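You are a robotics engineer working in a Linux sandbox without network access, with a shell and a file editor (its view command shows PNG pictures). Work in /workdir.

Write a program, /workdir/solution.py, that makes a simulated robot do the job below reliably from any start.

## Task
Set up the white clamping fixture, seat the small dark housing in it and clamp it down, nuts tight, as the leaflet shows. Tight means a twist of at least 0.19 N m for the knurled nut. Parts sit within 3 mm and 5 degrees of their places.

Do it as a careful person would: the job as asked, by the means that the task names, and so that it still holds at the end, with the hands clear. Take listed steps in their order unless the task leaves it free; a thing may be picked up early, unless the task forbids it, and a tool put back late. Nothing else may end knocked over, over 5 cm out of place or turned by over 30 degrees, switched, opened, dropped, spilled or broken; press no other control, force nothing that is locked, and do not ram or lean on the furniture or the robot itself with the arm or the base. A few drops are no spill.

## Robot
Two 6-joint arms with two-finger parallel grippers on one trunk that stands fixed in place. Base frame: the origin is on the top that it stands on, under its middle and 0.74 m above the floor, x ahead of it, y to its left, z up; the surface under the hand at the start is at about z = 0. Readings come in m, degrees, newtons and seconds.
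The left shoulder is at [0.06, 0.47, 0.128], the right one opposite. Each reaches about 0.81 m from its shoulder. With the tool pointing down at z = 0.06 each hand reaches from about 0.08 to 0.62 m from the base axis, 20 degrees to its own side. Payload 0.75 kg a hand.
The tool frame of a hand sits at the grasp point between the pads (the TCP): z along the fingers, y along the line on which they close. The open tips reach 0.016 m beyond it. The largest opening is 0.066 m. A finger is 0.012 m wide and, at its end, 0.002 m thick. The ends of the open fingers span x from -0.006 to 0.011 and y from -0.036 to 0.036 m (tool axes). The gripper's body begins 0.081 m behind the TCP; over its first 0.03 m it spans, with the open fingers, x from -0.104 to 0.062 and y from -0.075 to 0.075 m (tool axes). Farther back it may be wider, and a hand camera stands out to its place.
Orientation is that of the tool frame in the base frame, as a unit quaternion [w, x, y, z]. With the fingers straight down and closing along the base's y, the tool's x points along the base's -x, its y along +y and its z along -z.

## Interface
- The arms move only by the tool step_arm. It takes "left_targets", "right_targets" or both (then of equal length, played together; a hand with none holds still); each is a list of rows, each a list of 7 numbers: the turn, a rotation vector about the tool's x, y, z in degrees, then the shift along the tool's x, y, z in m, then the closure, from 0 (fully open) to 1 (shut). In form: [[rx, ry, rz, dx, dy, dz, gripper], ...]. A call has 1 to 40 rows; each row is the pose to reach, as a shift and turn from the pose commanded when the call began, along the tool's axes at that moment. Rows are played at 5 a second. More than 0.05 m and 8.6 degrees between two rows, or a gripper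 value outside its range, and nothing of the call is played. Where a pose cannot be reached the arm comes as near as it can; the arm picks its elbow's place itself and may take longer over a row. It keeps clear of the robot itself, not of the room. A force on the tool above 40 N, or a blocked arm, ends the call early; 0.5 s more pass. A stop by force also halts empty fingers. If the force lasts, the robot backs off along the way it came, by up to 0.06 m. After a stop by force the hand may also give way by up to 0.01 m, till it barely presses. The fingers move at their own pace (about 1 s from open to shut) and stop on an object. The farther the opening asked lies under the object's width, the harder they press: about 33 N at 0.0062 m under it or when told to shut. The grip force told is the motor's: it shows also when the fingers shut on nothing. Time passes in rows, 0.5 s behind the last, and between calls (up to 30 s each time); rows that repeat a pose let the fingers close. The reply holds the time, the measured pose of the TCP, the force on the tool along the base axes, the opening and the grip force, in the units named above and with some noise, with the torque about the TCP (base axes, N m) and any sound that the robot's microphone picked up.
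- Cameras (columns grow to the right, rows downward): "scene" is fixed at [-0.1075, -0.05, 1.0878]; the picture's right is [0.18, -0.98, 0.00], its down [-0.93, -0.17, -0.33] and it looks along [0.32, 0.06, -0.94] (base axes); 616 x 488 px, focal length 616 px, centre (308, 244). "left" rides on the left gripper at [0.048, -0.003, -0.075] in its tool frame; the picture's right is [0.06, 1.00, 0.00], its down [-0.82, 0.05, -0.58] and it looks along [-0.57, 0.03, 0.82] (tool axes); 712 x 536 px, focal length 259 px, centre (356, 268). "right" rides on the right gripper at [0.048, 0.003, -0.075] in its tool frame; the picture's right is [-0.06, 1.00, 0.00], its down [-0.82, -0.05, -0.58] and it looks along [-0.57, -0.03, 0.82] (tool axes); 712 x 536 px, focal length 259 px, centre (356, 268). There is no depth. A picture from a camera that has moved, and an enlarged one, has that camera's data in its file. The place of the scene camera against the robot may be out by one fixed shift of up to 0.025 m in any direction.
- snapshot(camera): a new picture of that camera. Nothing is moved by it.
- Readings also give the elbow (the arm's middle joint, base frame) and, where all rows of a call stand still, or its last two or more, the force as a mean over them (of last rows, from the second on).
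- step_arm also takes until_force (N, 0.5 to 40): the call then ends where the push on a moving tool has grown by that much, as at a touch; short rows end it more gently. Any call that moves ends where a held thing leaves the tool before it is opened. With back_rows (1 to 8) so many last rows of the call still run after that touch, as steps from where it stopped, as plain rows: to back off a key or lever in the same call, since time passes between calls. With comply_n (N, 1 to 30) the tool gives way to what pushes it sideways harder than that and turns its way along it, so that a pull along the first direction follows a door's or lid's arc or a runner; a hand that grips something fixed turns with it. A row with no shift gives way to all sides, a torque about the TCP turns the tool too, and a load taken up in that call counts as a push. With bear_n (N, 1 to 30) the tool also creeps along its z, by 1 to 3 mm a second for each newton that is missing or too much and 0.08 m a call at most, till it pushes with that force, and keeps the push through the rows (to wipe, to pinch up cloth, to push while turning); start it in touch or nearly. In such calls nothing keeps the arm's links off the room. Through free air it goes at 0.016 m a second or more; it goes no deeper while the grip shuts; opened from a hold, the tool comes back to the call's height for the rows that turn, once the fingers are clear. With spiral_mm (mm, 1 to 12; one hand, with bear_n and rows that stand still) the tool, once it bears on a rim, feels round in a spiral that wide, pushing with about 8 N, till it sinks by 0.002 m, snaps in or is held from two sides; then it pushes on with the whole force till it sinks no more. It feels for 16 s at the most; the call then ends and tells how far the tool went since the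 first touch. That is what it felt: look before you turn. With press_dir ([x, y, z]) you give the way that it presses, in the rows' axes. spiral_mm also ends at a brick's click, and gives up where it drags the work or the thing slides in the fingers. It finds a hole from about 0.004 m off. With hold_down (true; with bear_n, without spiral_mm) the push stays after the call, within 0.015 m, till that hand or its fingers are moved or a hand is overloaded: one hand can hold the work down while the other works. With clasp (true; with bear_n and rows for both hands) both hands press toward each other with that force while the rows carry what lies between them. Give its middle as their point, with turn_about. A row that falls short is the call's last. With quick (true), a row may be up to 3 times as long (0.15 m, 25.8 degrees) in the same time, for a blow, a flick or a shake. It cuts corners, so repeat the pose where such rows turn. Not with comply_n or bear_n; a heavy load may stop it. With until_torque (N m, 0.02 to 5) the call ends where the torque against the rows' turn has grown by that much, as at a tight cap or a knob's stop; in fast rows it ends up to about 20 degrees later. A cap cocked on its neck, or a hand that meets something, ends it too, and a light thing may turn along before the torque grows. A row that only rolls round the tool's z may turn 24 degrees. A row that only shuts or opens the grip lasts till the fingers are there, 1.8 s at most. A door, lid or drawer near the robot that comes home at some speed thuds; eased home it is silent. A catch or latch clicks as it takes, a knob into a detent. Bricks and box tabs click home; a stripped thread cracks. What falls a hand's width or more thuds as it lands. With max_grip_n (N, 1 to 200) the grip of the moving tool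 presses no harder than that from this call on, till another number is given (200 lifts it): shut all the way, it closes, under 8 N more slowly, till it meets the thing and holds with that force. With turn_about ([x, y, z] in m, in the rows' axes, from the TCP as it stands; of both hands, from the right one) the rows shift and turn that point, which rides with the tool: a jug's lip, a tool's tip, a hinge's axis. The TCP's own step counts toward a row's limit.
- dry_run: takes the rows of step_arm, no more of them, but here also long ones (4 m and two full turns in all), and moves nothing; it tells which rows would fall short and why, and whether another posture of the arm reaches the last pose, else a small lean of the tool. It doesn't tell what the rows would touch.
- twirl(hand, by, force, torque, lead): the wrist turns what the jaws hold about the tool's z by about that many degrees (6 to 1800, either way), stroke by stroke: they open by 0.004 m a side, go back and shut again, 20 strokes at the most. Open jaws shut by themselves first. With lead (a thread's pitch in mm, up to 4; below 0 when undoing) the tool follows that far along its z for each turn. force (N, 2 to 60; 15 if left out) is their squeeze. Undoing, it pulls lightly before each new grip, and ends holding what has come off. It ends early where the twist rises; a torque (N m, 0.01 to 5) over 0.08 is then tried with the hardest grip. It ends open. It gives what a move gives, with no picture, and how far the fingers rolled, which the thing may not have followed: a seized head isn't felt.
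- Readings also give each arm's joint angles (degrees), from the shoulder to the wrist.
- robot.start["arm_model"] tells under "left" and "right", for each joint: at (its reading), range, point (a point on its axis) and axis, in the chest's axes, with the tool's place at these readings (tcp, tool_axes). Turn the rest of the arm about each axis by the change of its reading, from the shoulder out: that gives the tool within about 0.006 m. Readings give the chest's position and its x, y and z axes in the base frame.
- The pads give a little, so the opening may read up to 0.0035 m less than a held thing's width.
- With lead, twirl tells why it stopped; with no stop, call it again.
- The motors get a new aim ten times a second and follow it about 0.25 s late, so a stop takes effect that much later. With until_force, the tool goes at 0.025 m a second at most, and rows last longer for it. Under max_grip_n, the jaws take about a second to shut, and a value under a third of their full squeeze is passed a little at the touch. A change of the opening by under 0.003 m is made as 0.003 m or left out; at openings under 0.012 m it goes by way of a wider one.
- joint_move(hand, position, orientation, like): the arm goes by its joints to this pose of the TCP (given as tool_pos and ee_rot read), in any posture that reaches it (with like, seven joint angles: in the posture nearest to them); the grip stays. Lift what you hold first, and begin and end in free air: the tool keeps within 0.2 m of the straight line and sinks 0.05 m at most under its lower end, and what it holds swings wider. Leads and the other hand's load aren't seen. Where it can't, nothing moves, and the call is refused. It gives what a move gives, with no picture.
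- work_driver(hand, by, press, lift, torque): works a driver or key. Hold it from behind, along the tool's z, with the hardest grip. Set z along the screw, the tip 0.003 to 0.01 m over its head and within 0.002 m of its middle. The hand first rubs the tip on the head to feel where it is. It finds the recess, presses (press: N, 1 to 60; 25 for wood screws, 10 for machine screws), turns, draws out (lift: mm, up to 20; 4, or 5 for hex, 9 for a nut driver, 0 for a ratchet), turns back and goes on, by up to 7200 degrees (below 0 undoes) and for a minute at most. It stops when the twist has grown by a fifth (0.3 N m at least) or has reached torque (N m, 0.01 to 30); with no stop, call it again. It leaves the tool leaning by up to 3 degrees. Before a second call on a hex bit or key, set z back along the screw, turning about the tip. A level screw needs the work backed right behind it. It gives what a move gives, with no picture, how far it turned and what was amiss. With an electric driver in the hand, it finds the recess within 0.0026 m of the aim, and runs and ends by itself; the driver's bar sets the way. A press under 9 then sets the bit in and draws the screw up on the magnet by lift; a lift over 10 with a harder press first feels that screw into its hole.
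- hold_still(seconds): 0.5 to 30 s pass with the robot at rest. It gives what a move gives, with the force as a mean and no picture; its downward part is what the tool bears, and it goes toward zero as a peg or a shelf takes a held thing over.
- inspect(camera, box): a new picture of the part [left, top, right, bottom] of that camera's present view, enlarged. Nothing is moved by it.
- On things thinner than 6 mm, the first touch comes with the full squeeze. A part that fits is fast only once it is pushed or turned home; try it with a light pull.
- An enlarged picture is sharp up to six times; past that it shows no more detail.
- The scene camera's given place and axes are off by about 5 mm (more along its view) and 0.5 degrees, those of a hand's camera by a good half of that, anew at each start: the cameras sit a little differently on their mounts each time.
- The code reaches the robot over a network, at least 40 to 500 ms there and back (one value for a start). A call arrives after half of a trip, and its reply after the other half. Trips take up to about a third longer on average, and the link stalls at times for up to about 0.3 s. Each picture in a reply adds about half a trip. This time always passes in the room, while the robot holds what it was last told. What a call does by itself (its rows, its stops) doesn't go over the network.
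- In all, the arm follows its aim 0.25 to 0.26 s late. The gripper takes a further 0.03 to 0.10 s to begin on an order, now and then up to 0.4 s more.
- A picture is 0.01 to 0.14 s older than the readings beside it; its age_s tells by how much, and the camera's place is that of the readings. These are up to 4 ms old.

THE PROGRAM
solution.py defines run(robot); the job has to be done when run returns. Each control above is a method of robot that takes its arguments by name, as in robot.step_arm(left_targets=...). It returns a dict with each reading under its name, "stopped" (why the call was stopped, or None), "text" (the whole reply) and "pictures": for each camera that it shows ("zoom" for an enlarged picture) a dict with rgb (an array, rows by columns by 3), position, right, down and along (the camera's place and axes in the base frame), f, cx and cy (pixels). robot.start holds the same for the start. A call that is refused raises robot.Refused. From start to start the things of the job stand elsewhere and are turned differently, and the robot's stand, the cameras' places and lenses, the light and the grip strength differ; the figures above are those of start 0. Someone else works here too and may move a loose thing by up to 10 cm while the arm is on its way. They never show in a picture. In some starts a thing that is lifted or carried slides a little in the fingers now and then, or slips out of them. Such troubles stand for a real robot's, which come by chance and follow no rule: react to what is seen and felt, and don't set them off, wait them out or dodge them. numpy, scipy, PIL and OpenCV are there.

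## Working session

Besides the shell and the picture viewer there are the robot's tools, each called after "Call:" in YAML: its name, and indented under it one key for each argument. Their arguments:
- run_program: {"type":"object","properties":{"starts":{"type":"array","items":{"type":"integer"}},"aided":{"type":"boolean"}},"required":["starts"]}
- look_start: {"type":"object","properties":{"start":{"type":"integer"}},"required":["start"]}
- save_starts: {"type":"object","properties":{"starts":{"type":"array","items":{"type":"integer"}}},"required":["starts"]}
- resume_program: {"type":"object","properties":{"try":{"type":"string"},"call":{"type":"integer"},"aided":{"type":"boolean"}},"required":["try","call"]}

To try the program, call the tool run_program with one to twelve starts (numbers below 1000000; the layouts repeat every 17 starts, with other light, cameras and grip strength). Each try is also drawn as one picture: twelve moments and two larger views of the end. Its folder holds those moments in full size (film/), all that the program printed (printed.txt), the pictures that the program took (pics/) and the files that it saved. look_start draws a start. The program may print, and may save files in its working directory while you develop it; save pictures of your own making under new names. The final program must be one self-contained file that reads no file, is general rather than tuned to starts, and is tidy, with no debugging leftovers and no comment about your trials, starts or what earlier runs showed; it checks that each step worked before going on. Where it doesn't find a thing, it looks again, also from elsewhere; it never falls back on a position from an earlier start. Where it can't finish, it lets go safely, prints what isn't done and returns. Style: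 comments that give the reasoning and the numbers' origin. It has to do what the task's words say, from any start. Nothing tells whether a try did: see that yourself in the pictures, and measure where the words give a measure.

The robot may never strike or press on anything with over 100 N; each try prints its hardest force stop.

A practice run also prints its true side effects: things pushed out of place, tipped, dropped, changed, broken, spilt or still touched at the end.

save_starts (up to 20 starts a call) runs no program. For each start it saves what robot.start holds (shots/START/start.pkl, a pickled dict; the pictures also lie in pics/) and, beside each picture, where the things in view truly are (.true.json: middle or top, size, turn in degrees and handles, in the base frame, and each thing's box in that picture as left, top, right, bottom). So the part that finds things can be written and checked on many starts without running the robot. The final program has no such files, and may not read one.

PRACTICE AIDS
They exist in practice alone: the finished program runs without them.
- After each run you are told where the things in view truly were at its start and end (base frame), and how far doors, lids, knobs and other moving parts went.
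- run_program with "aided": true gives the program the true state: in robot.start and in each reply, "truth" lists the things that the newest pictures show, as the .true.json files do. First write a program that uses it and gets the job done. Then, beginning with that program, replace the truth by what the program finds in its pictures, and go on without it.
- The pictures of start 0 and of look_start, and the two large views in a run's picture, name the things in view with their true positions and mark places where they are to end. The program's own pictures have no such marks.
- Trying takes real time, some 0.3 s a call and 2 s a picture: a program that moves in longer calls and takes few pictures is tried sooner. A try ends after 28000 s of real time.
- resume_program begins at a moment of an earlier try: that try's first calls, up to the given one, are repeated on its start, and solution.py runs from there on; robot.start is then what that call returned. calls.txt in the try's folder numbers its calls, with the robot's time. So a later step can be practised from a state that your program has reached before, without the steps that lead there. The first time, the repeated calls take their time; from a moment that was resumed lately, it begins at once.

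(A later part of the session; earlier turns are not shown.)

View /workdir/tmp/a.png

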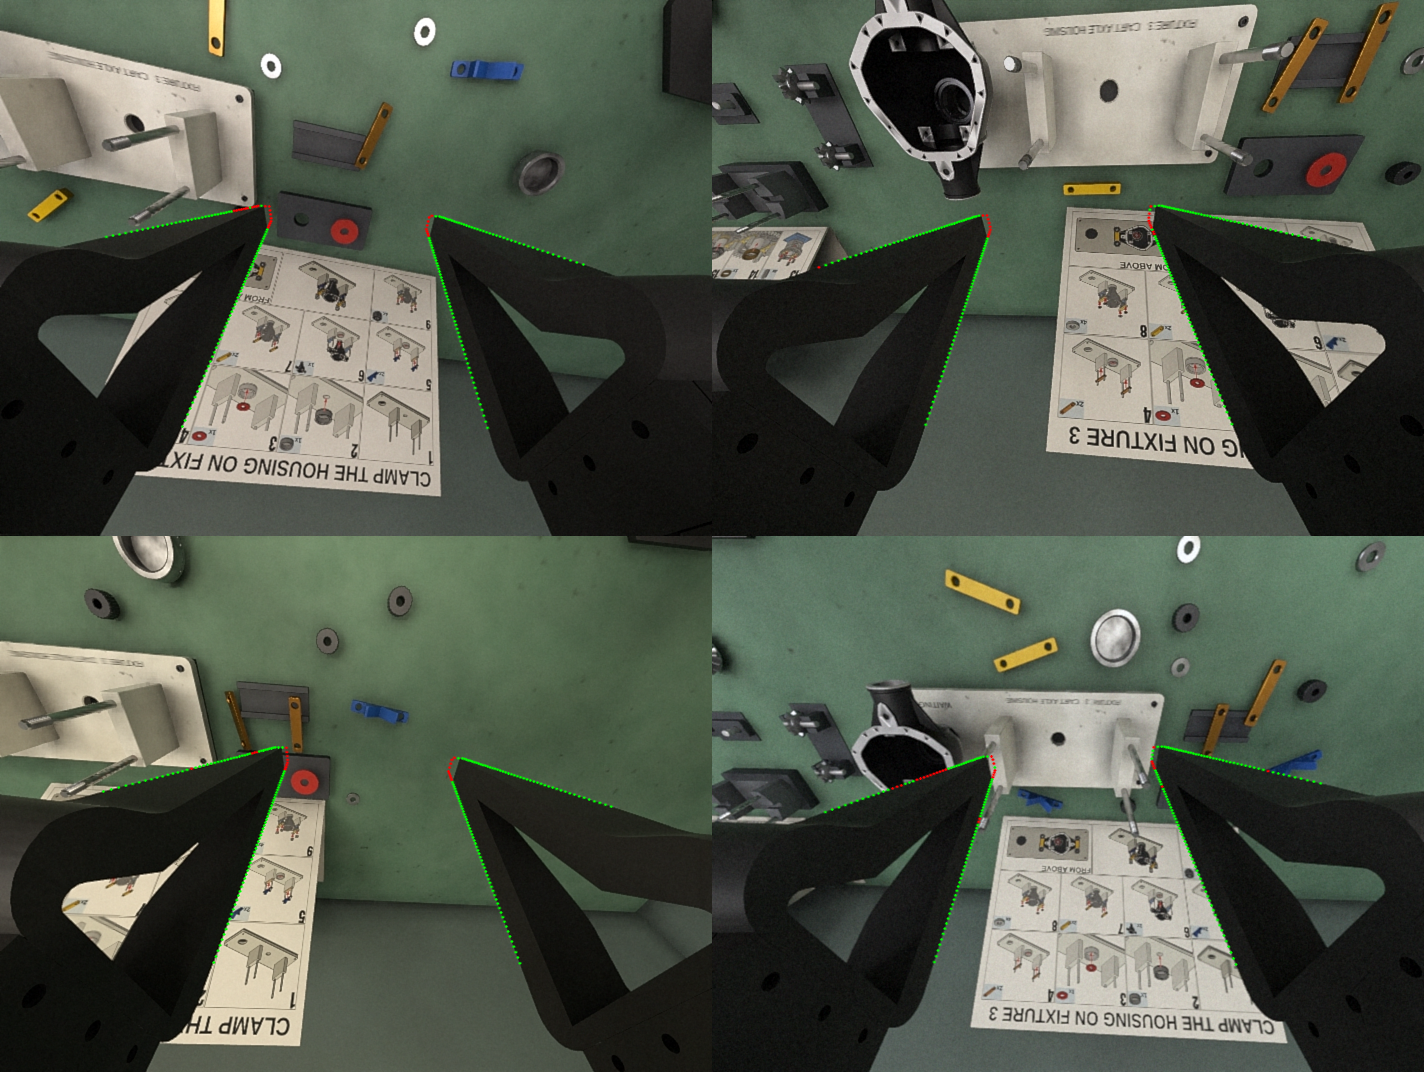

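```bash
cd /workdir && ls -la . src dev runs && wc -l src/*.py dev/*.py && cat src/a_geometry.py src/b_fit.py
```

```text
.:
total 64
drwxr-xr-x 10 agent agent  4096 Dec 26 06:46 .
drwxr-xr-x 22 root  root   4096 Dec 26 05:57 ..
drwxr-xr-x  2 agent agent  4096 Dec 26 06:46 dev
drwxr-xr-x  2 agent agent  4096 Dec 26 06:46 old
drwxr-xr-x  2 agent agent  4096 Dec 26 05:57 pics
drwxr-xr-x 12 agent agent  4096 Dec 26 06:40 runs
drwxr-xr-x 19 agent agent  4096 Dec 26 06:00 shots
-rw-r--r--  1 agent agent 23894 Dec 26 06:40 solution.py
drwxr-xr-x  2 agent agent  4096 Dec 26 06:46 src
drwxr-xr-x  3 agent agent  4096 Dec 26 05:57 start0
drwxr-xr-x  2 agent agent  4096 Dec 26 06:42 tmp

dev:
total 140
drwxr-xr-x  2 agent agent 4096 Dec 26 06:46 .
drwxr-xr-x 10 agent agent 4096 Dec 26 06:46 ..
-rw-r--r--  1 agent agent 2051 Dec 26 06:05 base0.py
-rw-r--r--  1 agent agent 2670 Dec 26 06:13 bundle.py
-rw-r--r--  1 agent agent 1182 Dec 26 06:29 cal1.py
-rw-r--r--  1 agent agent 2316 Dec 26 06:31 cal2.py
-rw-r--r--  1 agent agent  943 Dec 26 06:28 closeups.py
-rw-r--r--  1 agent agent  498 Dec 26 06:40 dry1.py
-rw-r--r--  1 agent agent 5348 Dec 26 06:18 exp1.py
-rw-r--r--  1 agent agent 1371 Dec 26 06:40 exp2.py
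-rw-r--r--  1 agent agent  529 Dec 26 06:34 fing1.py
-rw-r--r--  1 agent agent 1582 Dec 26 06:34 fing2.py
-rw-r--r--  1 agent agent 1247 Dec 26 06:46 fing3.py
-rw-r--r--  1 agent agent 4762 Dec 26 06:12 fit0.py
-rw-r--r--  1 agent agent 2188 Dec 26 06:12 fixfit.py
-rw-r--r--  1 agent agent 4967 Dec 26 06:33 geofit.py
-rw-r--r--  1 agent agent 2738 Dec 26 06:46 geofit2.py
-rw-r--r--  1 agent agent  895 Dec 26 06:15 given.py
-rw-r--r--  1 agent agent  824 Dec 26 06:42 hand1.py
-rw-r--r--  1 agent agent  740 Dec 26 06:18 harness.py
-rw-r--r--  1 agent agent 1606 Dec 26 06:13 kerr.py
-rw-r--r--  1 agent agent 2514 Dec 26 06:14 kfit.py
-rw-r--r--  1 agent agent 1177 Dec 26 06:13 kin0.py
-rw-r--r--  1 agent agent  766 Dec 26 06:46 lib.py
-rw-r--r--  1 agent agent 2452 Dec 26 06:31 meas1.py
-rw-r--r--  1 agent agent 1104 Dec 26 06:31 meas2.py
-rw-r--r--  1 agent agent 2309 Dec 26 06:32 meas3.py
-rw-r--r--  1 agent agent  732 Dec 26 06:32 meas4.py
-rw-r--r--  1 agent agent 1859 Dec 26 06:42 meas5.py
-rw-r--r--  1 agent agent  509 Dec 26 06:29 ramp.py
-rw-r--r--  1 agent agent  796 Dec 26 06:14 servo.py
-rw-r--r--  1 agent agent 1425 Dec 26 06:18 util.py

runs:
total 48
drwxr-xr-x 12 agent agent 4096 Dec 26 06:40 .
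drwxr-xr-x 10 agent agent 4096 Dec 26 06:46 ..
drwxr-xr-x  3 agent agent 4096 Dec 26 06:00 002_start1
drwxr-xr-x  4 agent agent 4096 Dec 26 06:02 003_start7
drwxr-xr-x  4 agent agent 4096 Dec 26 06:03 004_start7
drwxr-xr-x  4 agent agent 4096 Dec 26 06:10 005_start11
drwxr-xr-x  4 agent agent 4096 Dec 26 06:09 005_start13
drwxr-xr-x  4 agent agent 4096 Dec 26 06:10 005_start7
drwxr-xr-x  4 agent agent 4096 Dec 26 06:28 006_start13
drwxr-xr-x  4 agent agent 4096 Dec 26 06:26 006_start2
drwxr-xr-x  4 agent agent 4096 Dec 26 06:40 007_start13
drwxr-xr-x  4 agent agent 4096 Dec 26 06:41 008_start13

src:
total 44
drwxr-xr-x  2 agent agent  4096 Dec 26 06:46 .
drwxr-xr-x 10 agent agent  4096 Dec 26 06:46 ..
-rw-r--r--  1 agent agent  3964 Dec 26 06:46 a_geometry.py
-rw-r--r--  1 agent agent 11216 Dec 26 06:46 b_fit.py
-rw-r--r--  1 agent agent  6649 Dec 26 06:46 c_things.py
-rw-r--r--  1 agent agent 10952 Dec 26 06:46 d_arm.py
  145 src/a_geometry.py
  216 src/b_fit.py
  109 src/c_things.py
  214 src/d_arm.py
   36 dev/base0.py
   49 dev/bundle.py
   20 dev/cal1.py
   36 dev/cal2.py
   19 dev/closeups.py
   13 dev/dry1.py
   86 dev/exp1.py
   23 dev/exp2.py
   12 dev/fing1.py
   27 dev/fing2.py
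   17 dev/fing3.py
   89 dev/fit0.py
   34 dev/fixfit.py
   67 dev/geofit.py
   36 dev/geofit2.py
   13 dev/given.py
   16 dev/hand1.py
   20 dev/harness.py
   25 dev/kerr.py
   44 dev/kfit.py
   22 dev/kin0.py
   15 dev/lib.py
   37 dev/meas1.py
   21 dev/meas2.py
   34 dev/meas3.py
   16 dev/meas4.py
   30 dev/meas5.py
    8 dev/ramp.py
   13 dev/servo.py
   31 dev/util.py
 1593 total
import itertools

import cv2
import numpy as np
from scipy.optimize import least_squares
from scipy.spatial import ConvexHull

MM = 1e-3
DEG = np.pi / 180
X, Y, Z = np.eye(3)


class Trouble(Exception):
    """A step did not work out; the caller decides whether to try it again."""


# ---------------------------------------------------------------- geometry
# Poses are 4 x 4 matrices. These helpers also take whole stacks of them.

def length(v):
    return np.linalg.norm(v, axis=-1)


def unit(v):
    return np.asarray(v, float) / np.maximum(length(v), 1e-12)[..., None]


def wrap(angle, period=2 * np.pi):
    return (angle + period / 2) % period - period / 2


def rot(axis, angle):
    K = np.cross(np.eye(3), np.asarray(axis, float)[..., None, :])
    angle = np.asarray(angle, float)[..., None, None]
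    return np.eye(3) + np.sin(angle) * K + (1 - np.cos(angle)) * K @ K


def rotvec(R):
    if R.ndim > 2:
        return np.array([rotvec(one) for one in R]).reshape(*R.shape[:-1])
    skew = np.array([R[2, 1] - R[1, 2], R[0, 2] - R[2, 0], R[1, 0] - R[0, 1]]) / 2
    sine, cosine = length(skew), (np.trace(R) - 1) / 2
    if sine < 1e-6:
        return skew if cosine > 0 else cv2.Rodrigues(np.array(R))[0].ravel()
    return skew * np.arctan2(sine, cosine) / sine


def from_quaternion(q):
    return rot(unit(q[1:]), 2 * np.arctan2(length(q[1:]), q[0]))


def to_quaternion(R):
    v = rotvec(R)
    return [float(np.cos(length(v) / 2)), *map(float, unit(v) * np.sin(length(v) / 2))]


def pose(R=np.eye(3), p=(0, 0, 0)):
    T = np.zeros(np.broadcast_shapes(np.shape(R)[:-2], np.shape(p)[:-1]) + (4, 4))
    T[..., :3, :3], T[..., :3, 3], T[..., 3, 3] = R, p, 1
    return T


def axes(T):
    return T[..., :3, :3]


def place(T):
    return T[..., :3, 3]


def inverse(T):
    back = axes(T).swapaxes(-1, -2)
    return pose(back, -(back @ place(T)[..., None])[..., 0])


def apply(T, points):
    points = np.asarray(points, float)
    return points @ axes(T).swapaxes(-1, -2) + (place(T) if points.ndim == 1 else place(T)[..., None, :])


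def shifted(T, shift):
    return pose(axes(T), place(T) + shift)


def raised(T, height):
    return shifted(T, np.multiply.outer(height, Z))


def turned(T, R, about):
    return pose(R, about) @ shifted(T, -about)


def difference(A, B):
    """Turn and shift, in the outer frame's axes, that lead from pose B to pose A."""
    return np.concatenate([rotvec(axes(A) @ axes(B).swapaxes(-1, -2)), place(A) - place(B)], -1)


def nudged(T, change):
    turn = change[..., :3]
    return pose(rot(unit(turn), length(turn)) @ axes(T), place(T) + change[..., 3:])


def heading(T):
    return np.arctan2(T[..., 1, 0], T[..., 0, 0])


def tilt(T):
    return np.arccos(np.clip(T[..., 2, 2], -1, 1))


def apart(A, B):
    """Distance of two poses as seen from above."""
    return length(place(A)[..., :2] - place(B)[..., :2])


def pointing_down(yaw, lean=0.0):
    """Tool axes with the fingers down. The hand camera looks along yaw; lean swings the tips that way."""
    return rot(Z, yaw) @ rot(Y, np.pi - lean)


def at_level(outline, z):
    return np.c_[outline, np.full(len(outline), z)]


def ring(radius, z, centre=(0, 0), n=32):
    a = np.arange(n) * 2 * np.pi / n
    return at_level(np.c_[np.cos(a), np.sin(a)] * radius + centre, z)


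def rounded_box(half_x, half_y, radius, z, centre=(0, 0)):
    a = (np.arange(4)[:, None] + np.linspace(0, 1, 4)).ravel() * np.pi / 2
    corners = np.repeat([(1, 1), (-1, 1), (-1, -1), (1, -1)], 4, axis=0) * (half_x - radius, half_y - radius)
    return at_level(corners + radius * np.c_[np.cos(a), np.sin(a)] + centre, z)


def slab(half_x, half_y, radius, zs, centre=(0, 0)):
    return np.vstack([rounded_box(half_x, half_y, radius, z, centre) for z in zs])


def lathe(profile, centre=(0, 0), n=32):
    return np.vstack([ring(r, z, centre, n) for r, z in profile])


def box(xs, ys, zs):
    return np.array(list(itertools.product(xs, ys, zs)), float)

# ---------------------------------------------------------------- shapes and their fit to pictures

class Shape:
    """A rigid thing in its own frame, given in mm.

    solids: (corners of a convex piece, contrast). rims: (closed line, side it is seen from, contrast).
    Contrast says how the edge looks from inside to outside: BRIGHT, DARK, ANY or the thing's own
    COLOUR (HOLE: that colour outside); an UNSEEN solid only hides and blocks.
    """
    BRIGHT, DARK, ANY, COLOUR, HOLE, UNSEEN = range(6)

    def __init__(self, solids, rims=(), colour=None):
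        self.solids = [(corners * MM, contrast) for corners, contrast in solids]
        self.rims = [(line * MM, np.array(side, float), contrast) for line, side, contrast in rims]
        self.faces = [np.unique(ConvexHull(corners).equations.round(7), axis=0) for corners, _ in self.solids]
        self.corners = np.vstack([corners for corners, _ in self.solids])
        self.colour = colour

    def hides(self, points, eye, margin=-0.3 * MM):
        """Which lines of sight from the points to the eye (own frame) pass through a solid."""
        hidden = np.zeros(len(points), bool)
        way = eye - points
        for faces in self.faces:
            slope = way @ faces[:, :3].T
            with np.errstate(divide='ignore', invalid='ignore'):
                reach = (margin - points @ faces[:, :3].T - faces[:, 3]) / slope
            hidden |= np.where(slope < 0, reach, 0).max(1) < np.where(slope >= 0, reach, 1).min(1, initial=1)
        return hidden

    def distance(self, points):
        """Lower bound of each point's distance (own frame); below zero inside. Only near ones get much care."""
        def from_bounds(some, corners):
            return length(some - np.clip(some, corners.min(0), corners.max(0)))

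        result = from_bounds(points, self.corners)
        near = np.flatnonzero(result < 0.07)
        result[near] = 0.07
        for (corners, _), faces in zip(self.solids, self.faces):
            rough = from_bounds(points[near], corners)
            close = rough < 0.04
            fine = (points[near[close]] @ faces[:, :3].T + faces[:, 3]).max(1, initial=-1)
            rough[close] = np.where(fine < 0, fine, np.maximum(fine, rough[close]))
            result[near] = np.minimum(result[near], rough)
        return result

    def outlines(self, view, T):
        for corners, contrast in self.solids:
            pixels, depth = view.project(apply(T, corners))
            if contrast != Shape.UNSEEN and depth.min() > 0.01:
                order = cv2.convexHull(pixels.astype(np.float32), returnPoints=False)[:, 0]
                yield corners[order], pixels[order], contrast
        eye = apply(inverse(T), view.eye)
        for line, side, contrast in self.rims:
            pixels, depth = view.project(apply(T, line))
            if depth.min() > 0.01 and (eye - line[0]) @ side > 0:
                way = 1 if cv2.contourArea(pixels.astype(np.float32), oriented=True) > 0 else -1
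                yield line[::way], pixels[::way], contrast

    def edge_points(self, view, T, spacing):
        """Visible points on the edges: place (own frame), pixel, outward normal in the picture, contrast."""
        found = [(np.zeros((0, 3)), np.zeros((0, 2)), np.zeros(0, int))]
        for line, pixels, contrast in self.outlines(view, T):
            sides = np.roll(pixels, -1, 0) - pixels
            lengths = np.linalg.norm(sides, axis=1) + 1e-9
            run = np.r_[0, np.cumsum(lengths)]
            count = int(np.clip(run[-1] / spacing, 12, 1500))
            at = (np.arange(count) + 0.5) * run[-1] / count
            k = np.searchsorted(run, at) - 1
            share = ((at - run[k]) / lengths[k])[:, None]
            found.append((line[k] + share * (np.roll(line, -1, 0) - line)[k],
                          np.c_[sides[k, 1], -sides[k, 0]] / lengths[k, None], np.full(count, contrast)))
        points, normals, contrasts = map(np.concatenate, zip(*found))
        pixels, _ = view.project(apply(T, points))
        keep = view.shows(pixels)
        keep[keep] = ~self.hides(points[keep], apply(inverse(T), view.eye))
        return points[keep], pixels[keep], normals[keep], contrasts[keep]

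    def silhouette(self, view, T):
        mask = np.zeros(view.size[::-1], np.uint8)
        for corners, _ in self.solids:
            pixels, depth = view.project(apply(T, corners))
            if (depth > 0.01).sum() >= 3:
                hull = cv2.convexHull(np.clip(pixels[depth > 0.01], -1e4, 1e4).astype(np.float32))
                cv2.fillConvexPoly(mask, np.round(hull * 16).astype(np.int32), 1, shift=4)
        return mask


class View:
    """A picture with the pose of its camera (x right, y down, z along the view)."""

    # Each colour as a test on log(red / green) and log(blue / green), counted from the mat's own values,
    # which cancels the camera's colour cast. Above zero is that colour.
    COLOURS = {'blue': lambda r, b: b - 0.5,
               'amber': lambda r, b: np.minimum(r - 0.3, r - b - 0.5),
               'red': lambda r, b: r - 1.0,
               'mat': lambda r, b: 2 * (0.17 - np.hypot(r, b))}

    def __init__(self, picture, T, mat=(0, 0)):
        self.mat = mat
        self.rgb = np.asarray(picture['rgb'])
        self.smooth = cv2.GaussianBlur(self.rgb.astype(np.float32), (0, 0), 0.6)
        self.size = self.rgb.shape[1::-1]
        self.f = picture['f']
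        self.centre = np.array([picture['cx'], picture['cy']]) - 0.5  # arrays count from a pixel's middle
        self.T = T
        self.blind = np.zeros(self.rgb.shape[:2], np.uint8)
        self.colours = {}

    @property
    def eye(self):
        return self.T[:3, 3]

    def chroma(self):
        logs = np.log(self.smooth + 4)  # the 4 keeps the grain of black areas from looking coloured
        return logs[..., 0] - logs[..., 1] - self.mat[0], logs[..., 2] - logs[..., 1] - self.mat[1]

    def colour(self, name):
        """From 0 to 1, how surely each pixel has this colour."""
        if name not in self.colours:
            self.colours[name] = np.clip(0.5 + 3 * self.COLOURS[name](*self.chroma()), 0, 1).astype(np.float32)
        return self.colours[name]

    def project(self, points):
        local = (np.atleast_2d(points) - self.eye) @ self.T[:3, :3]
        return self.centre + self.f * local[:, :2] / np.maximum(local[:, 2:], 1e-3), local[:, 2]

    def on_level(self, pixels, z):
        """Where the lines of sight through the pixels meet the level z."""
        flat = (np.atleast_2d(pixels) - self.centre) / self.f
        rays = np.c_[flat, np.ones(len(flat))] @ self.T[:3, :3].T
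        return self.eye + rays * (z - self.eye[2]) / np.minimum(rays[:, 2:], -1e-3)

    def shows(self, pixels):
        inside = np.all((pixels > 3) & (pixels < np.array(self.size) - 4), axis=1)
        column, row = np.round(pixels[inside]).astype(int).T
        inside[inside] = self.blind[row, column] == 0
        return inside

    def ignore(self, shape, T, margin=3):
        self.blind |= cv2.dilate(shape.silhouette(self, T), np.ones((2 * margin + 1,) * 2, np.uint8))

    def find_edges(self, pixels, normals, contrasts, colour, reach):
        """For each point, the offset along its normal of the best fitting edge, and its quality (0 to 1)."""
        steps = np.arange(-reach - 2.5, reach + 2.51, 0.5)
        along = np.c_[-normals[:, 1], normals[:, 0]]
        lines = pixels[:, None] + steps[None, :, None] * normals[:, None]

        def profile(image):
            return sum(cv2.remap(image, (lines + k * along[:, None]).astype(np.float32), None, cv2.INTER_LINEAR,
                                 borderMode=cv2.BORDER_REPLICATE) for k in (-1, 0, 1)) / 3

        values = profile(self.smooth)
        change = values[:, 4:-2] - values[:, 2:-4]
        slope = np.linalg.norm(change, axis=2)
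        inner = slope[:, 1:-1]
        falls = change.sum(2)[:, 1:-1] < 0
        kind = contrasts[:, None]
        # A slope of 20 grey levels a pixel is well above the grain; stronger edges count little more.
        quality = inner / (inner + 10) * np.where(kind == Shape.BRIGHT, falls, np.where(kind == Shape.DARK, ~falls, 1))
        if colour:
            own = profile(self.colour(colour))
            leaves = own[:, :-8] - own[:, 8:]
            fits = np.where(kind == Shape.COLOUR, leaves, np.where(kind == Shape.HOLE, -leaves, 1))
            quality = quality * np.clip(0.25 + 1.5 * fits, 0.1, 1)
        quality = quality * ((inner > slope[:, :-2]) & (inner >= slope[:, 2:]))
        offsets = steps[4:-4]
        best = (quality * np.exp(-0.3 * (offsets / reach) ** 2)).argmax(1)
        rows = np.arange(len(pixels))
        before, peak, after = (slope[rows, best + k] for k in range(3))
        fine = np.clip(0.5 * (before - after) / np.minimum(before - 2 * peak + after, -1e-6), -1, 1)
        return offsets[best] + 0.5 * fine, quality[rows, best]


class Fit:
    """A fitted pose, the share of the outline that the pictures confirm, and the pose's information matrix."""

    def __init__(self, T, support=0.0, points=0, information=None):
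        self.T, self.support, self.points, self.information = T, support, points, information


def fit_shape(shape, views, guess, spread, reaches, expected=None, spacing=4):
    """Moves the shape till its edges lie on those of the pictures.

    spread: how far turn (rad) and shift (m) may differ from the expected pose, axis by axis, or a covariance.
    reaches: how many pixels to search to either side, round by round.
    """
    T = guess
    expected = guess if expected is None else expected
    spread = np.asarray(spread, float)
    stiffness = np.linalg.inv(spread) if spread.ndim == 2 else np.diag(spread ** -2.0)
    for reach in reaches:
        found = []
        for view in views:
            points, pixels, normals, contrasts = shape.edge_points(view, T, spacing)
            if len(points):
                offsets, quality = view.find_edges(pixels, normals, contrasts, shape.colour, reach)
                points = apply(T, points)
                local = (points - view.eye) @ view.T[:3, :3]
                pull = np.c_[normals, -(normals * local[:, :2]).sum(1) / local[:, 2]] * view.f / local[:, 2:]
                pull = pull @ view.T[:3, :3].T
                found.append((np.c_[np.cross(points - T[:3, 3], pull), pull], offsets, quality))
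        if sum(len(f[1]) for f in found) < 10:
            return Fit(T)
        J, offsets, quality = map(np.concatenate, zip(*found))
        back, change = difference(expected, T), np.zeros(6)
        for k in range(7):
            scale = max(reach * 0.7 ** k, reach / 4, 0.6)
            weight = quality ** 2 / (1 + ((offsets - J @ change) / scale) ** 2) ** 2
            # Neighbouring points share their errors, so each counts as a measurement good to about a pixel.
            information = J.T @ (J * weight[:, None])
            change = np.linalg.solve(information + stiffness, J.T @ (weight * offsets) + stiffness @ back)
        T = nudged(T, change)
    confirmed = (quality > 0.3) & (np.abs(offsets - J @ change) < max(1.0, reach / 2))
    return Fit(T, confirmed.mean(), len(offsets), information)
```

```bash
cd /workdir && cat src/c_things.py src/d_arm.py
```

```text
# ---------------------------------------------------------------- the things of the job
# All sizes are in mm and were measured in enlarged pictures of the parts. A part's frame sits in the
# middle of its underside, with x along its length; the fixture's sits on the bench between the studs.

STUDS = [(x, y) for y in (78, -78) for x in (29, -29)]
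STUD_TOP, PLATE_TOP, BLOCK_TOP = 173, 20, 89
CUP_HOLE = (-8, -8.3)
NOSE = (5.5, -8.2)


def fixture_shape():
    solids = [(slab(70, 175, 8, (0, PLATE_TOP - 0.6), (0, -49)), Shape.UNSEEN)]
    solids += [(lathe([(3.5, PLATE_TOP), (3.5, PLATE_TOP + 3)], bolt, 12), Shape.DARK)
               for bolt in itertools.product((-58, 58), (-212, 114))]
    solids += [(box((-40, 40), (y - 9, y + 9), (PLATE_TOP, BLOCK_TOP)), Shape.ANY) for y in (-78, 78)]
    for stud in STUDS:
        solids += [(lathe([(3.8, BLOCK_TOP), (3.8, 155.5)], stud, 16), Shape.ANY),
                   (lathe([(4, 155), (4, 170.5), (3, STUD_TOP)], stud, 16), Shape.ANY)]
    return Shape(solids, [(rounded_box(70, 175, 8, PLATE_TOP, (0, -49)), Z, Shape.BRIGHT),
                          (ring(10.1, PLATE_TOP - 0.6, CUP_HOLE), Z, Shape.DARK),
                          (ring(20.8, PLATE_TOP - 0.6, (-5.3, -168.6)), Z, Shape.DARK)])


def strap_shape(thickness, colour, *extra):
    """A 78 x 14 mm strap with two stud holes; seen from either face."""
    holes = [(ring(4.3, z, (x, 0)), side, Shape.HOLE) for x in (-29, 29) for z, side in ((thickness - 0.7, Z), (0.7, -Z))]
    return Shape([(slab(39, 7, 2, (0, thickness)), Shape.COLOUR), *extra], holes, colour)


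def saddle_shape():
    horn = np.array([(x, y, z) for x, z in ((0, 6), (18, 24), (21, 24), (21, 6)) for y in (-7, 7)], float)
    return strap_shape(6, 'blue', (horn, Shape.COLOUR), (horn * (-1, 1, 1), Shape.COLOUR))


FLANGE = np.array([(-21.5, 50.8), (-5.5, 50.8), (1.5, 49.2), (36.5, 32.6), (40.3, 29), (45.2, 18.5), (46.3, 13),
                   (46.3, -14), (44.8, -19.5), (40, -29.5), (36.8, -32.3), (2, -50), (-3, -51), (-21, -51),
                   (-25.5, -49.7), (-44.2, -30.5), (-49.3, -18.5), (-50.7, -12), (-50.7, 11), (-49.2, 17.5),
                   (-42.8, 32), (-39.8, 36), (-26.5, 49)])
OPENING = np.array([(-18, 43), (-6, 43), (-1.5, 41.8), (31.5, 26.3), (34.3, 23.5), (37.3, 16.8), (38.2, 12),
                    (38.2, -12.5), (37.2, -17), (34.6, -23), (32, -25.5), (0, -42), (-4, -43.1), (-18.5, -43.1),
                    (-22, -42), (-37, -26), (-41.6, -17), (-42.8, -11), (-42.8, 11), (-41.8, 15.5), (-36.5, 27),
                    (-34, 30.3), (-22, 41.8)])


def housing_shape():
    """Black on the whole, so only the bright machined flange and its two lugs count as edges."""
    long_lug = np.array([(-50.7, -7.5), (-60, -7.3), (-70, -3.3), (-72.2, 0), (-70, 3.2), (-60, 7.1), (-50.7, 7.4)])
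    short_lug = np.array([(46.3, 7.5), (55.7, 7.4), (61.6, 5.3), (63.6, 0), (61.6, -5.1), (55.7, -7.1), (46.3, -7.4)])
    outline = np.vstack([FLANGE[:7], short_lug, FLANGE[7:18], long_lug, FLANGE[18:]])
    bowl = np.vstack([at_level(FLANGE, 119.6), at_level(0.95 * FLANGE, 85), ring(24, 45, NOSE, 12)])
    tubes = lathe([(19, -84), (19, 84)], n=12)[:, [2, 1, 0]] + (0, 0, 100)
    solids = [bowl, tubes, lathe([(20, 0), (22, 45)], NOSE, 12)]
    return Shape([(solid, Shape.UNSEEN) for solid in solids],
                 [(at_level(outline, 120), Z, Shape.BRIGHT), (at_level(OPENING, 120), Z, Shape.DARK)])


def finger_shape(gap):
    """Both fingers in the tool frame: a wedge that thins to the tip, and the bow at its root."""
    wedge = np.array([(8.5, 0, 16), (-1, 0, 16), (8.5, 1.3, 16), (-1, 1.3, 16),
                      (21.7, 4.3, -41), (22.5, 19, -40), (-18.9, 7.5, -58), (-18.9, 22, -58)])
    bow = np.array([(x, y, z) for x, z in ((22, -41), (27.5, -46), (28.5, -53), (22, -72), (-20, -72), (-20, -56))
                    for y in (4.5, 27)])
    return Shape([((solid + (0, gap / MM / 2, 0)) * (1, side, 1), contrast)
                  for solid, contrast in ((wedge, Shape.DARK), (bow, Shape.UNSEEN)) for side in (1, -1)])


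class Kind:
    """A kind of part. width: across the grip. tips: height of the fingertips over its underside."""

    def __init__(self, name, count, shape, width, tips, symmetry):
        self.name, self.count, self.shape = name, count, shape
        self.width, self.tips = width * MM, tips * MM
        self.height = shape.corners[:, 2].max()
        self.round = symmetry > 2
        self.turns = pose(rot(Z, np.arange(symmetry) * 2 * np.pi / symmetry))


ROUND = 24  # a round part is tried in steps of 15 degrees
CUP = Kind('locating cup', 1, Shape([(lathe([(26.8, 10), (26.8, 28.6)]), Shape.UNSEEN), (lathe([(9.8, 0), (9.8, 10)]), Shape.UNSEEN)],
                                    [(ring(26.6, 29), Z, Shape.ANY), (ring(22.2, 29), Z, Shape.ANY)]), 54, 16, ROUND)
PAD = Kind('nose pad', 1, Shape([(lathe([(19.5, 0), (19.5, 3)]), Shape.COLOUR)], [(ring(5, 3), Z, Shape.HOLE)], 'red'), 39, 0, ROUND)
PACKING = Kind('packing piece', 2, strap_shape(6, 'amber'), 14, 0, 2)
SADDLE = Kind('vee saddle', 2, saddle_shape(), 14, 0, 2)
HOUSING = Kind('housing', 1, housing_shape(), 8, 100, 1)
BAR = Kind('clamp bar', 2, strap_shape(12, 'amber'), 14, 4.5, 2)
WASHER = Kind('thick washer', 4, Shape([(lathe([(11, 0), (11, 4.5), (10.5, 5)]), Shape.UNSEEN)],
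                                       [(ring(10.6, 5), Z, Shape.ANY), (ring(4.7, 4.9), Z, Shape.ANY)]), 22, 0, ROUND)
NUT = Kind('knurled nut', 4, Shape([(lathe([(12.6, 0), (12.6, 18.3), (12, 19)]), Shape.DARK)],
                                   [(ring(4.5, 18.8), Z, Shape.DARK)]), 25.5, 7, ROUND)
KINDS = CUP, PAD, PACKING, SADDLE, HOUSING, BAR, WASHER, NUT

FIXTURE = fixture_shape()
# What belongs to the station, in the fixture's frame: the leaflet on its stand, the pad's rack and the pieces' rack.
STATION = Shape([(np.array([(x, y, z) for x, z in ((162, 0), (300, 280), (330, 0)) for y in (-92, 336)], float), Shape.UNSEEN),
                 (box((45, 115), (157, 289), (0, 12)), Shape.UNSEEN), (box((-45, 0), (172, 262), (0, 8)), Shape.UNSEEN)])
# The robot's own pole and the feet of its arms, in the base frame.
STAND = Shape([(lathe(profile, centre, 12), Shape.UNSEEN) for profile, centre in (
    ([(44, 0), (44, 12), (28, 40)], (0, 0)), ([(18, 0), (18, 700)], (0, 0)),
    *[(profile, (60, y)) for y in (-470, 470) for profile in ([(108, 0), (108, 15)], [(72, 0), (72, 150)])])])


class Part:
    """One part and where it is. held: its pose in the tool's frame while it is carried."""

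    def __init__(self, kind, T, score=1.0):
        self.kind, self.T, self.score = kind, T, score
        self.held = None


# ---------------------------------------------------------------- one arm

class Link:
    """The connection to the robot; keeps the newest readings."""

    def __init__(self, robot):
        self.robot, self.state = robot, robot.start

    def call(self, name, **arguments):
        reply = getattr(self.robot, name)(**arguments)
        if 'left_tool_pos' in reply:
            self.state = reply
        return reply

    def picture(self, camera, box=None):
        if box is None:
            return self.call('snapshot', camera=camera)['pictures'][camera]
        return self.call('inspect', camera=camera, box=[int(round(v)) for v in box])['pictures']['zoom']


def camera_pose(picture):
    left, _, right = np.linalg.svd(np.c_[picture['right'], picture['down'], picture['along']])
    return pose(left @ right, picture['position'])


class Arm:
    """Kinematics, calibration and motion of one arm.

    Joint vectors are in rad, in the order waist, shoulder, elbow, roll, pitch, spin, with the left
    arm's mirrored joints counted like the right one's. Link sizes are those of arm_model.
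    """
    UPPER = np.array([0.05955, 0, 0.3])
    FOREARM = 0.3
    HAND = 0.1997
    OPENING = 0.066
    # Calibration: joint offsets, sag of shoulder and elbow per N m, turn and shift of the camera on its mount.
    SPREAD = np.r_[[2 * DEG] * 6, 0.03 * DEG, 0.15 * DEG, [0.3 * DEG] * 3, [3 * MM] * 3]

    def __init__(self, link, side):
        self.link, self.side = link, side
        self.outward = 1 if side == 'left' else -1
        self.sign = np.array([-1, 1, 1, -1, 1, -1]) if side == 'left' else np.ones(6)
        # A little inside the joints' ranges. The elbow is straight at 11 degrees, the wrist's axes line up at
        # pitch 0, and the robot won't turn a waist more than 77 degrees toward its trunk.
        self.low = np.array([-75.5 if side == 'left' else -120, -95, 20, -100, 15, -168]) * DEG
        self.high = np.array([120 if side == 'left' else 75.5, 68, 160, 100, 122, 168]) * DEG
        start = link.robot.start
        self.shoulder = np.round(np.array(start['arm_model'][side]['point'][1]) + start['chest position'], 3)
        self.aim = self.joints()
        self.aim_known = False
        self.closure = 0.0
        self.mount = inverse(self.chain(self.aim)[0]) @ camera_pose(start['pictures'][side])
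        self.mount[:3, 3] = np.array([47.6, -2.9 * self.outward, -75.4]) * MM
        self.calibration = np.zeros(len(self.SPREAD))
        self.bias = np.zeros(6)
        self.part = None

    # -- kinematics

    def chain(self, q):
        """Tool pose, a point on each joint's axis, and the axes."""
        waist = rot(Z, q[..., 0])
        upper = waist @ rot(Y, q[..., 1])
        fore = upper @ rot(Y, q[..., 2])
        rolled = fore @ rot(Z, q[..., 3])
        tool = rolled @ rot(Y, q[..., 4]) @ rot(Z, q[..., 5])
        elbow = self.shoulder + upper @ self.UPPER
        wrist = elbow + self.FOREARM * fore[..., 2]
        return (pose(tool, wrist + self.HAND * tool[..., 2]), [self.shoulder, self.shoulder, elbow, wrist, wrist, wrist],
                [Z, waist[..., 1], waist[..., 1], fore[..., 2], rolled[..., 1], tool[..., 2]])

    def jacobian(self, q, point=(0, 0, 0)):
        """Turn of the tool and shift of a point on it, for each joint."""
        T, points, joint_axes = self.chain(q)
        return np.hstack([joint_axes, np.cross(joint_axes, apply(T, point) - points)]).T

    def bend(self, q, calibration):
        """What the true joints differ from the readings: fixed offsets, and sag under the links' weight."""
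        at_elbow = 3.5 * np.sin(q[..., 1] + q[..., 2])
        at_shoulder = at_elbow + 6.2 * np.sin(q[..., 1] + 11.2 * DEG)
        sag = np.zeros_like(q)
        sag[..., 1], sag[..., 2] = at_shoulder * calibration[6], at_elbow * calibration[7]
        return calibration[:6] + sag

    def tool(self, q=None, calibration=None):
        """The true pose of the tool at the given readings, or now."""
        q = self.joints() if q is None else q
        return self.chain(q + self.bend(q, self.calibration if calibration is None else calibration))[0]

    def camera_on_tool(self, calibration=None):
        return nudged(self.mount, (self.calibration if calibration is None else calibration)[8:])

    def solve(self, T):
        """The readings at which the tool truly has this pose (elbow up). See slack for whether it can."""
        wrist = place(T) - self.HAND * T[..., :3, 2] - self.shoulder
        upper, crank = length(self.UPPER), np.arctan2(self.UPPER[0], self.UPPER[2])
        fold = np.arccos(np.clip((length(wrist) ** 2 - upper ** 2 - self.FOREARM ** 2) / (2 * upper * self.FOREARM), -1, 1))
        waist = np.arctan2(wrist[..., 1], wrist[..., 0])
        shoulder = (np.arctan2(length(wrist[..., :2]), wrist[..., 2]) - crank
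                    - np.arctan2(self.FOREARM * np.sin(fold), upper + self.FOREARM * np.cos(fold)))
        rest = (rot(Z, waist) @ rot(Y, shoulder + fold + crank)).swapaxes(-1, -2) @ axes(T)
        q = np.stack([waist, shoulder, fold + crank, np.arctan2(rest[..., 1, 2], rest[..., 0, 2]),
                      tilt(rest), np.arctan2(rest[..., 2, 1], -rest[..., 2, 0])], -1)
        return q - self.bend(q, self.calibration)

    def slack(self, q):
        """How far the joints are from their ends; below zero the pose is out of reach."""
        return np.minimum(q - self.low, self.high - q).min(-1)

    def straight(self, T, start=None):
        """Joint readings along the straight line to a pose, as near as the joints' ranges allow."""
        start = self.tool() if start is None else start
        move = difference(T, start)
        count = 1 + int(max(length(move[3:]) / 0.01, length(move[:3]) / (3 * DEG)))
        path = self.solve(nudged(start, np.outer(np.arange(1, count + 1) / count, move)))
        return np.clip(path, self.low - DEG, self.high + DEG)

    @staticmethod
    def swing(start, end):
        """Joint readings along the straight line in joint space."""
        return np.linspace(start, end, 2 + int((np.abs(end - start) * [3, 3, 2, 1, 1, 0.5]).max() / (4 * DEG)))[1:]

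    # -- readings

    def read(self, name):
        return self.link.state[f'{self.side}_{name}']

    def joints(self):
        """The joint readings (0.1 degree steps), refined by the finer reading of the tool's place."""
        q = np.array(self.read('joint angles'))[[0, 1, 3, 4, 5, 6]] * self.sign * DEG
        told = pose(from_quaternion(self.read('ee_rot')), self.read('tool_pos'))
        weight = 1 / np.r_[[0.04 * DEG] * 3, [0.1 * MM] * 3]
        A = np.vstack([self.jacobian(q) * weight[:, None], np.eye(6) / (0.03 * DEG)])
        return q + np.linalg.lstsq(A, np.r_[difference(told, self.chain(q)[0]) * weight, np.zeros(6)], rcond=None)[0]

    @property
    def gap(self):
        return self.read('finger_gap')

    # -- motion

    def play(self, aims, gap=None, **options):
        """Plays joint aims, one a row, with the fingers asked to this gap. Returns why it stopped, or None."""
        if gap is not None:
            self.closure = float(np.clip(1 - gap / self.OPENING, 0, 1))
        for first in range(0, len(aims), 40):
            chunk = np.array(aims[first:first + 40])
            steps = inverse(self.chain(self.aim)[0]) @ self.chain(chunk)[0]
            rows = np.c_[rotvec(axes(steps)) / DEG, place(steps), np.full(len(chunk), self.closure)]
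            reply = self.link.call('step_arm', **{f'{self.side}_targets': rows.tolist()}, **options)
            self.aim = chunk[-1]
            short = [str(text) for key, text in reply.items() if key.startswith(f'{self.side} hand')]
            if reply['stopped'] or short:
                self.lose_aim()
                return reply['stopped'] or short[0]
        return None

    def lose_aim(self):
        """Rows count from the commanded pose. After a stop that pose is only known to be near the readings."""
        self.aim, self.aim_known, self.bias = self.joints(), False, np.zeros(6)

    def renew_aim(self):
        """In free air, joint_move gives the arm a commanded pose that is known exactly."""
        if not self.aim_known:
            T = self.chain(self.aim)[0]
            self.link.call('joint_move', hand=self.side, position=place(T).tolist(), orientation=to_quaternion(axes(T)))
            self.aim_known, self.bias = True, np.zeros(6)

    def band(self, q):
        """How far friction leaves each joint behind its aim. At waist and shoulder it grows with the arm's reach."""
        reach = length(self.chain(q)[1][3][..., :2] - self.shoulder[:2])
        return (np.array([0.1, 0.1, 0.5, 0.2, 0.18, 0.25]) + np.multiply.outer(reach, [0.4, 1.2, 0, 0, 0, 0])) * DEG

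    def pace(self, path, step, turn):
        """Resamples a joint path into rows of at most this length and turn, slowing toward both ends."""
        poses = self.chain(path)[0]
        moves = difference(poses[1:], poses[:-1])
        run = np.r_[0, np.cumsum(np.maximum(length(moves[:, 3:]) / step, length(moves[:, :3]) / turn) + 1e-9)]
        speeds = np.ones(1)
        while speeds.sum() < run[-1]:
            k = np.arange(len(speeds) + 1)
            speeds = np.minimum(1, np.minimum(0.5 * (k + 1), 0.15 * 2.0 ** np.minimum(k[::-1], 5)))
        at = np.cumsum(speeds) / speeds.sum() * run[-1]
        return np.array([np.interp(at, run, joint) for joint in path.T]).T

    def follow(self, path, step=0.035, turn=6.5 * DEG, gap=None, free=True):
        """Moves through these joint readings, each aim leading by the joint's lag. Returns why it stopped, or None.

        free: nothing is touched on the way, so what is left over at the end can be learnt from.
        """
        start = anchor = self.joints()
        rows = self.pace(np.vstack([start, path]), step, turn)
        way, travel, lead, aims = np.zeros(6), np.zeros(6), self.aim - start, []
        for q, band in zip(rows, self.band(rows)):
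            moving = np.abs(q - anchor) > 0.04 * DEG
            travel = np.where(moving, np.where(np.sign(q - anchor) == way, travel, 0) + np.abs(q - anchor), travel)
            way = np.where(moving, np.sign(q - anchor), way)
            anchor = np.where(moving, q, anchor)
            lead = np.where(way != 0, self.bias + way * band, lead)
            aims.append(np.clip(q + lead, self.low - 1.3 * DEG, self.high + 1.3 * DEG))
        stopped = self.play(aims + aims[-1:], gap)
        if free and not stopped:
            missed = np.clip(rows[-1] - self.joints(), -DEG, DEG)
            note('lag', side=self.side, q=rows[-1], missed=missed, way=way, travel=travel, bias=self.bias, band=band, known=self.aim_known, step=step)  # DEV
            self.bias = self.bias + 0.6 * missed * (travel > 0.5 * DEG)
        return stopped

    def line(self, T, step=0.02, **options):
        return self.follow(self.straight(T), step, **options)

    def grip(self, gap):
        self.play([self.aim], gap)
```

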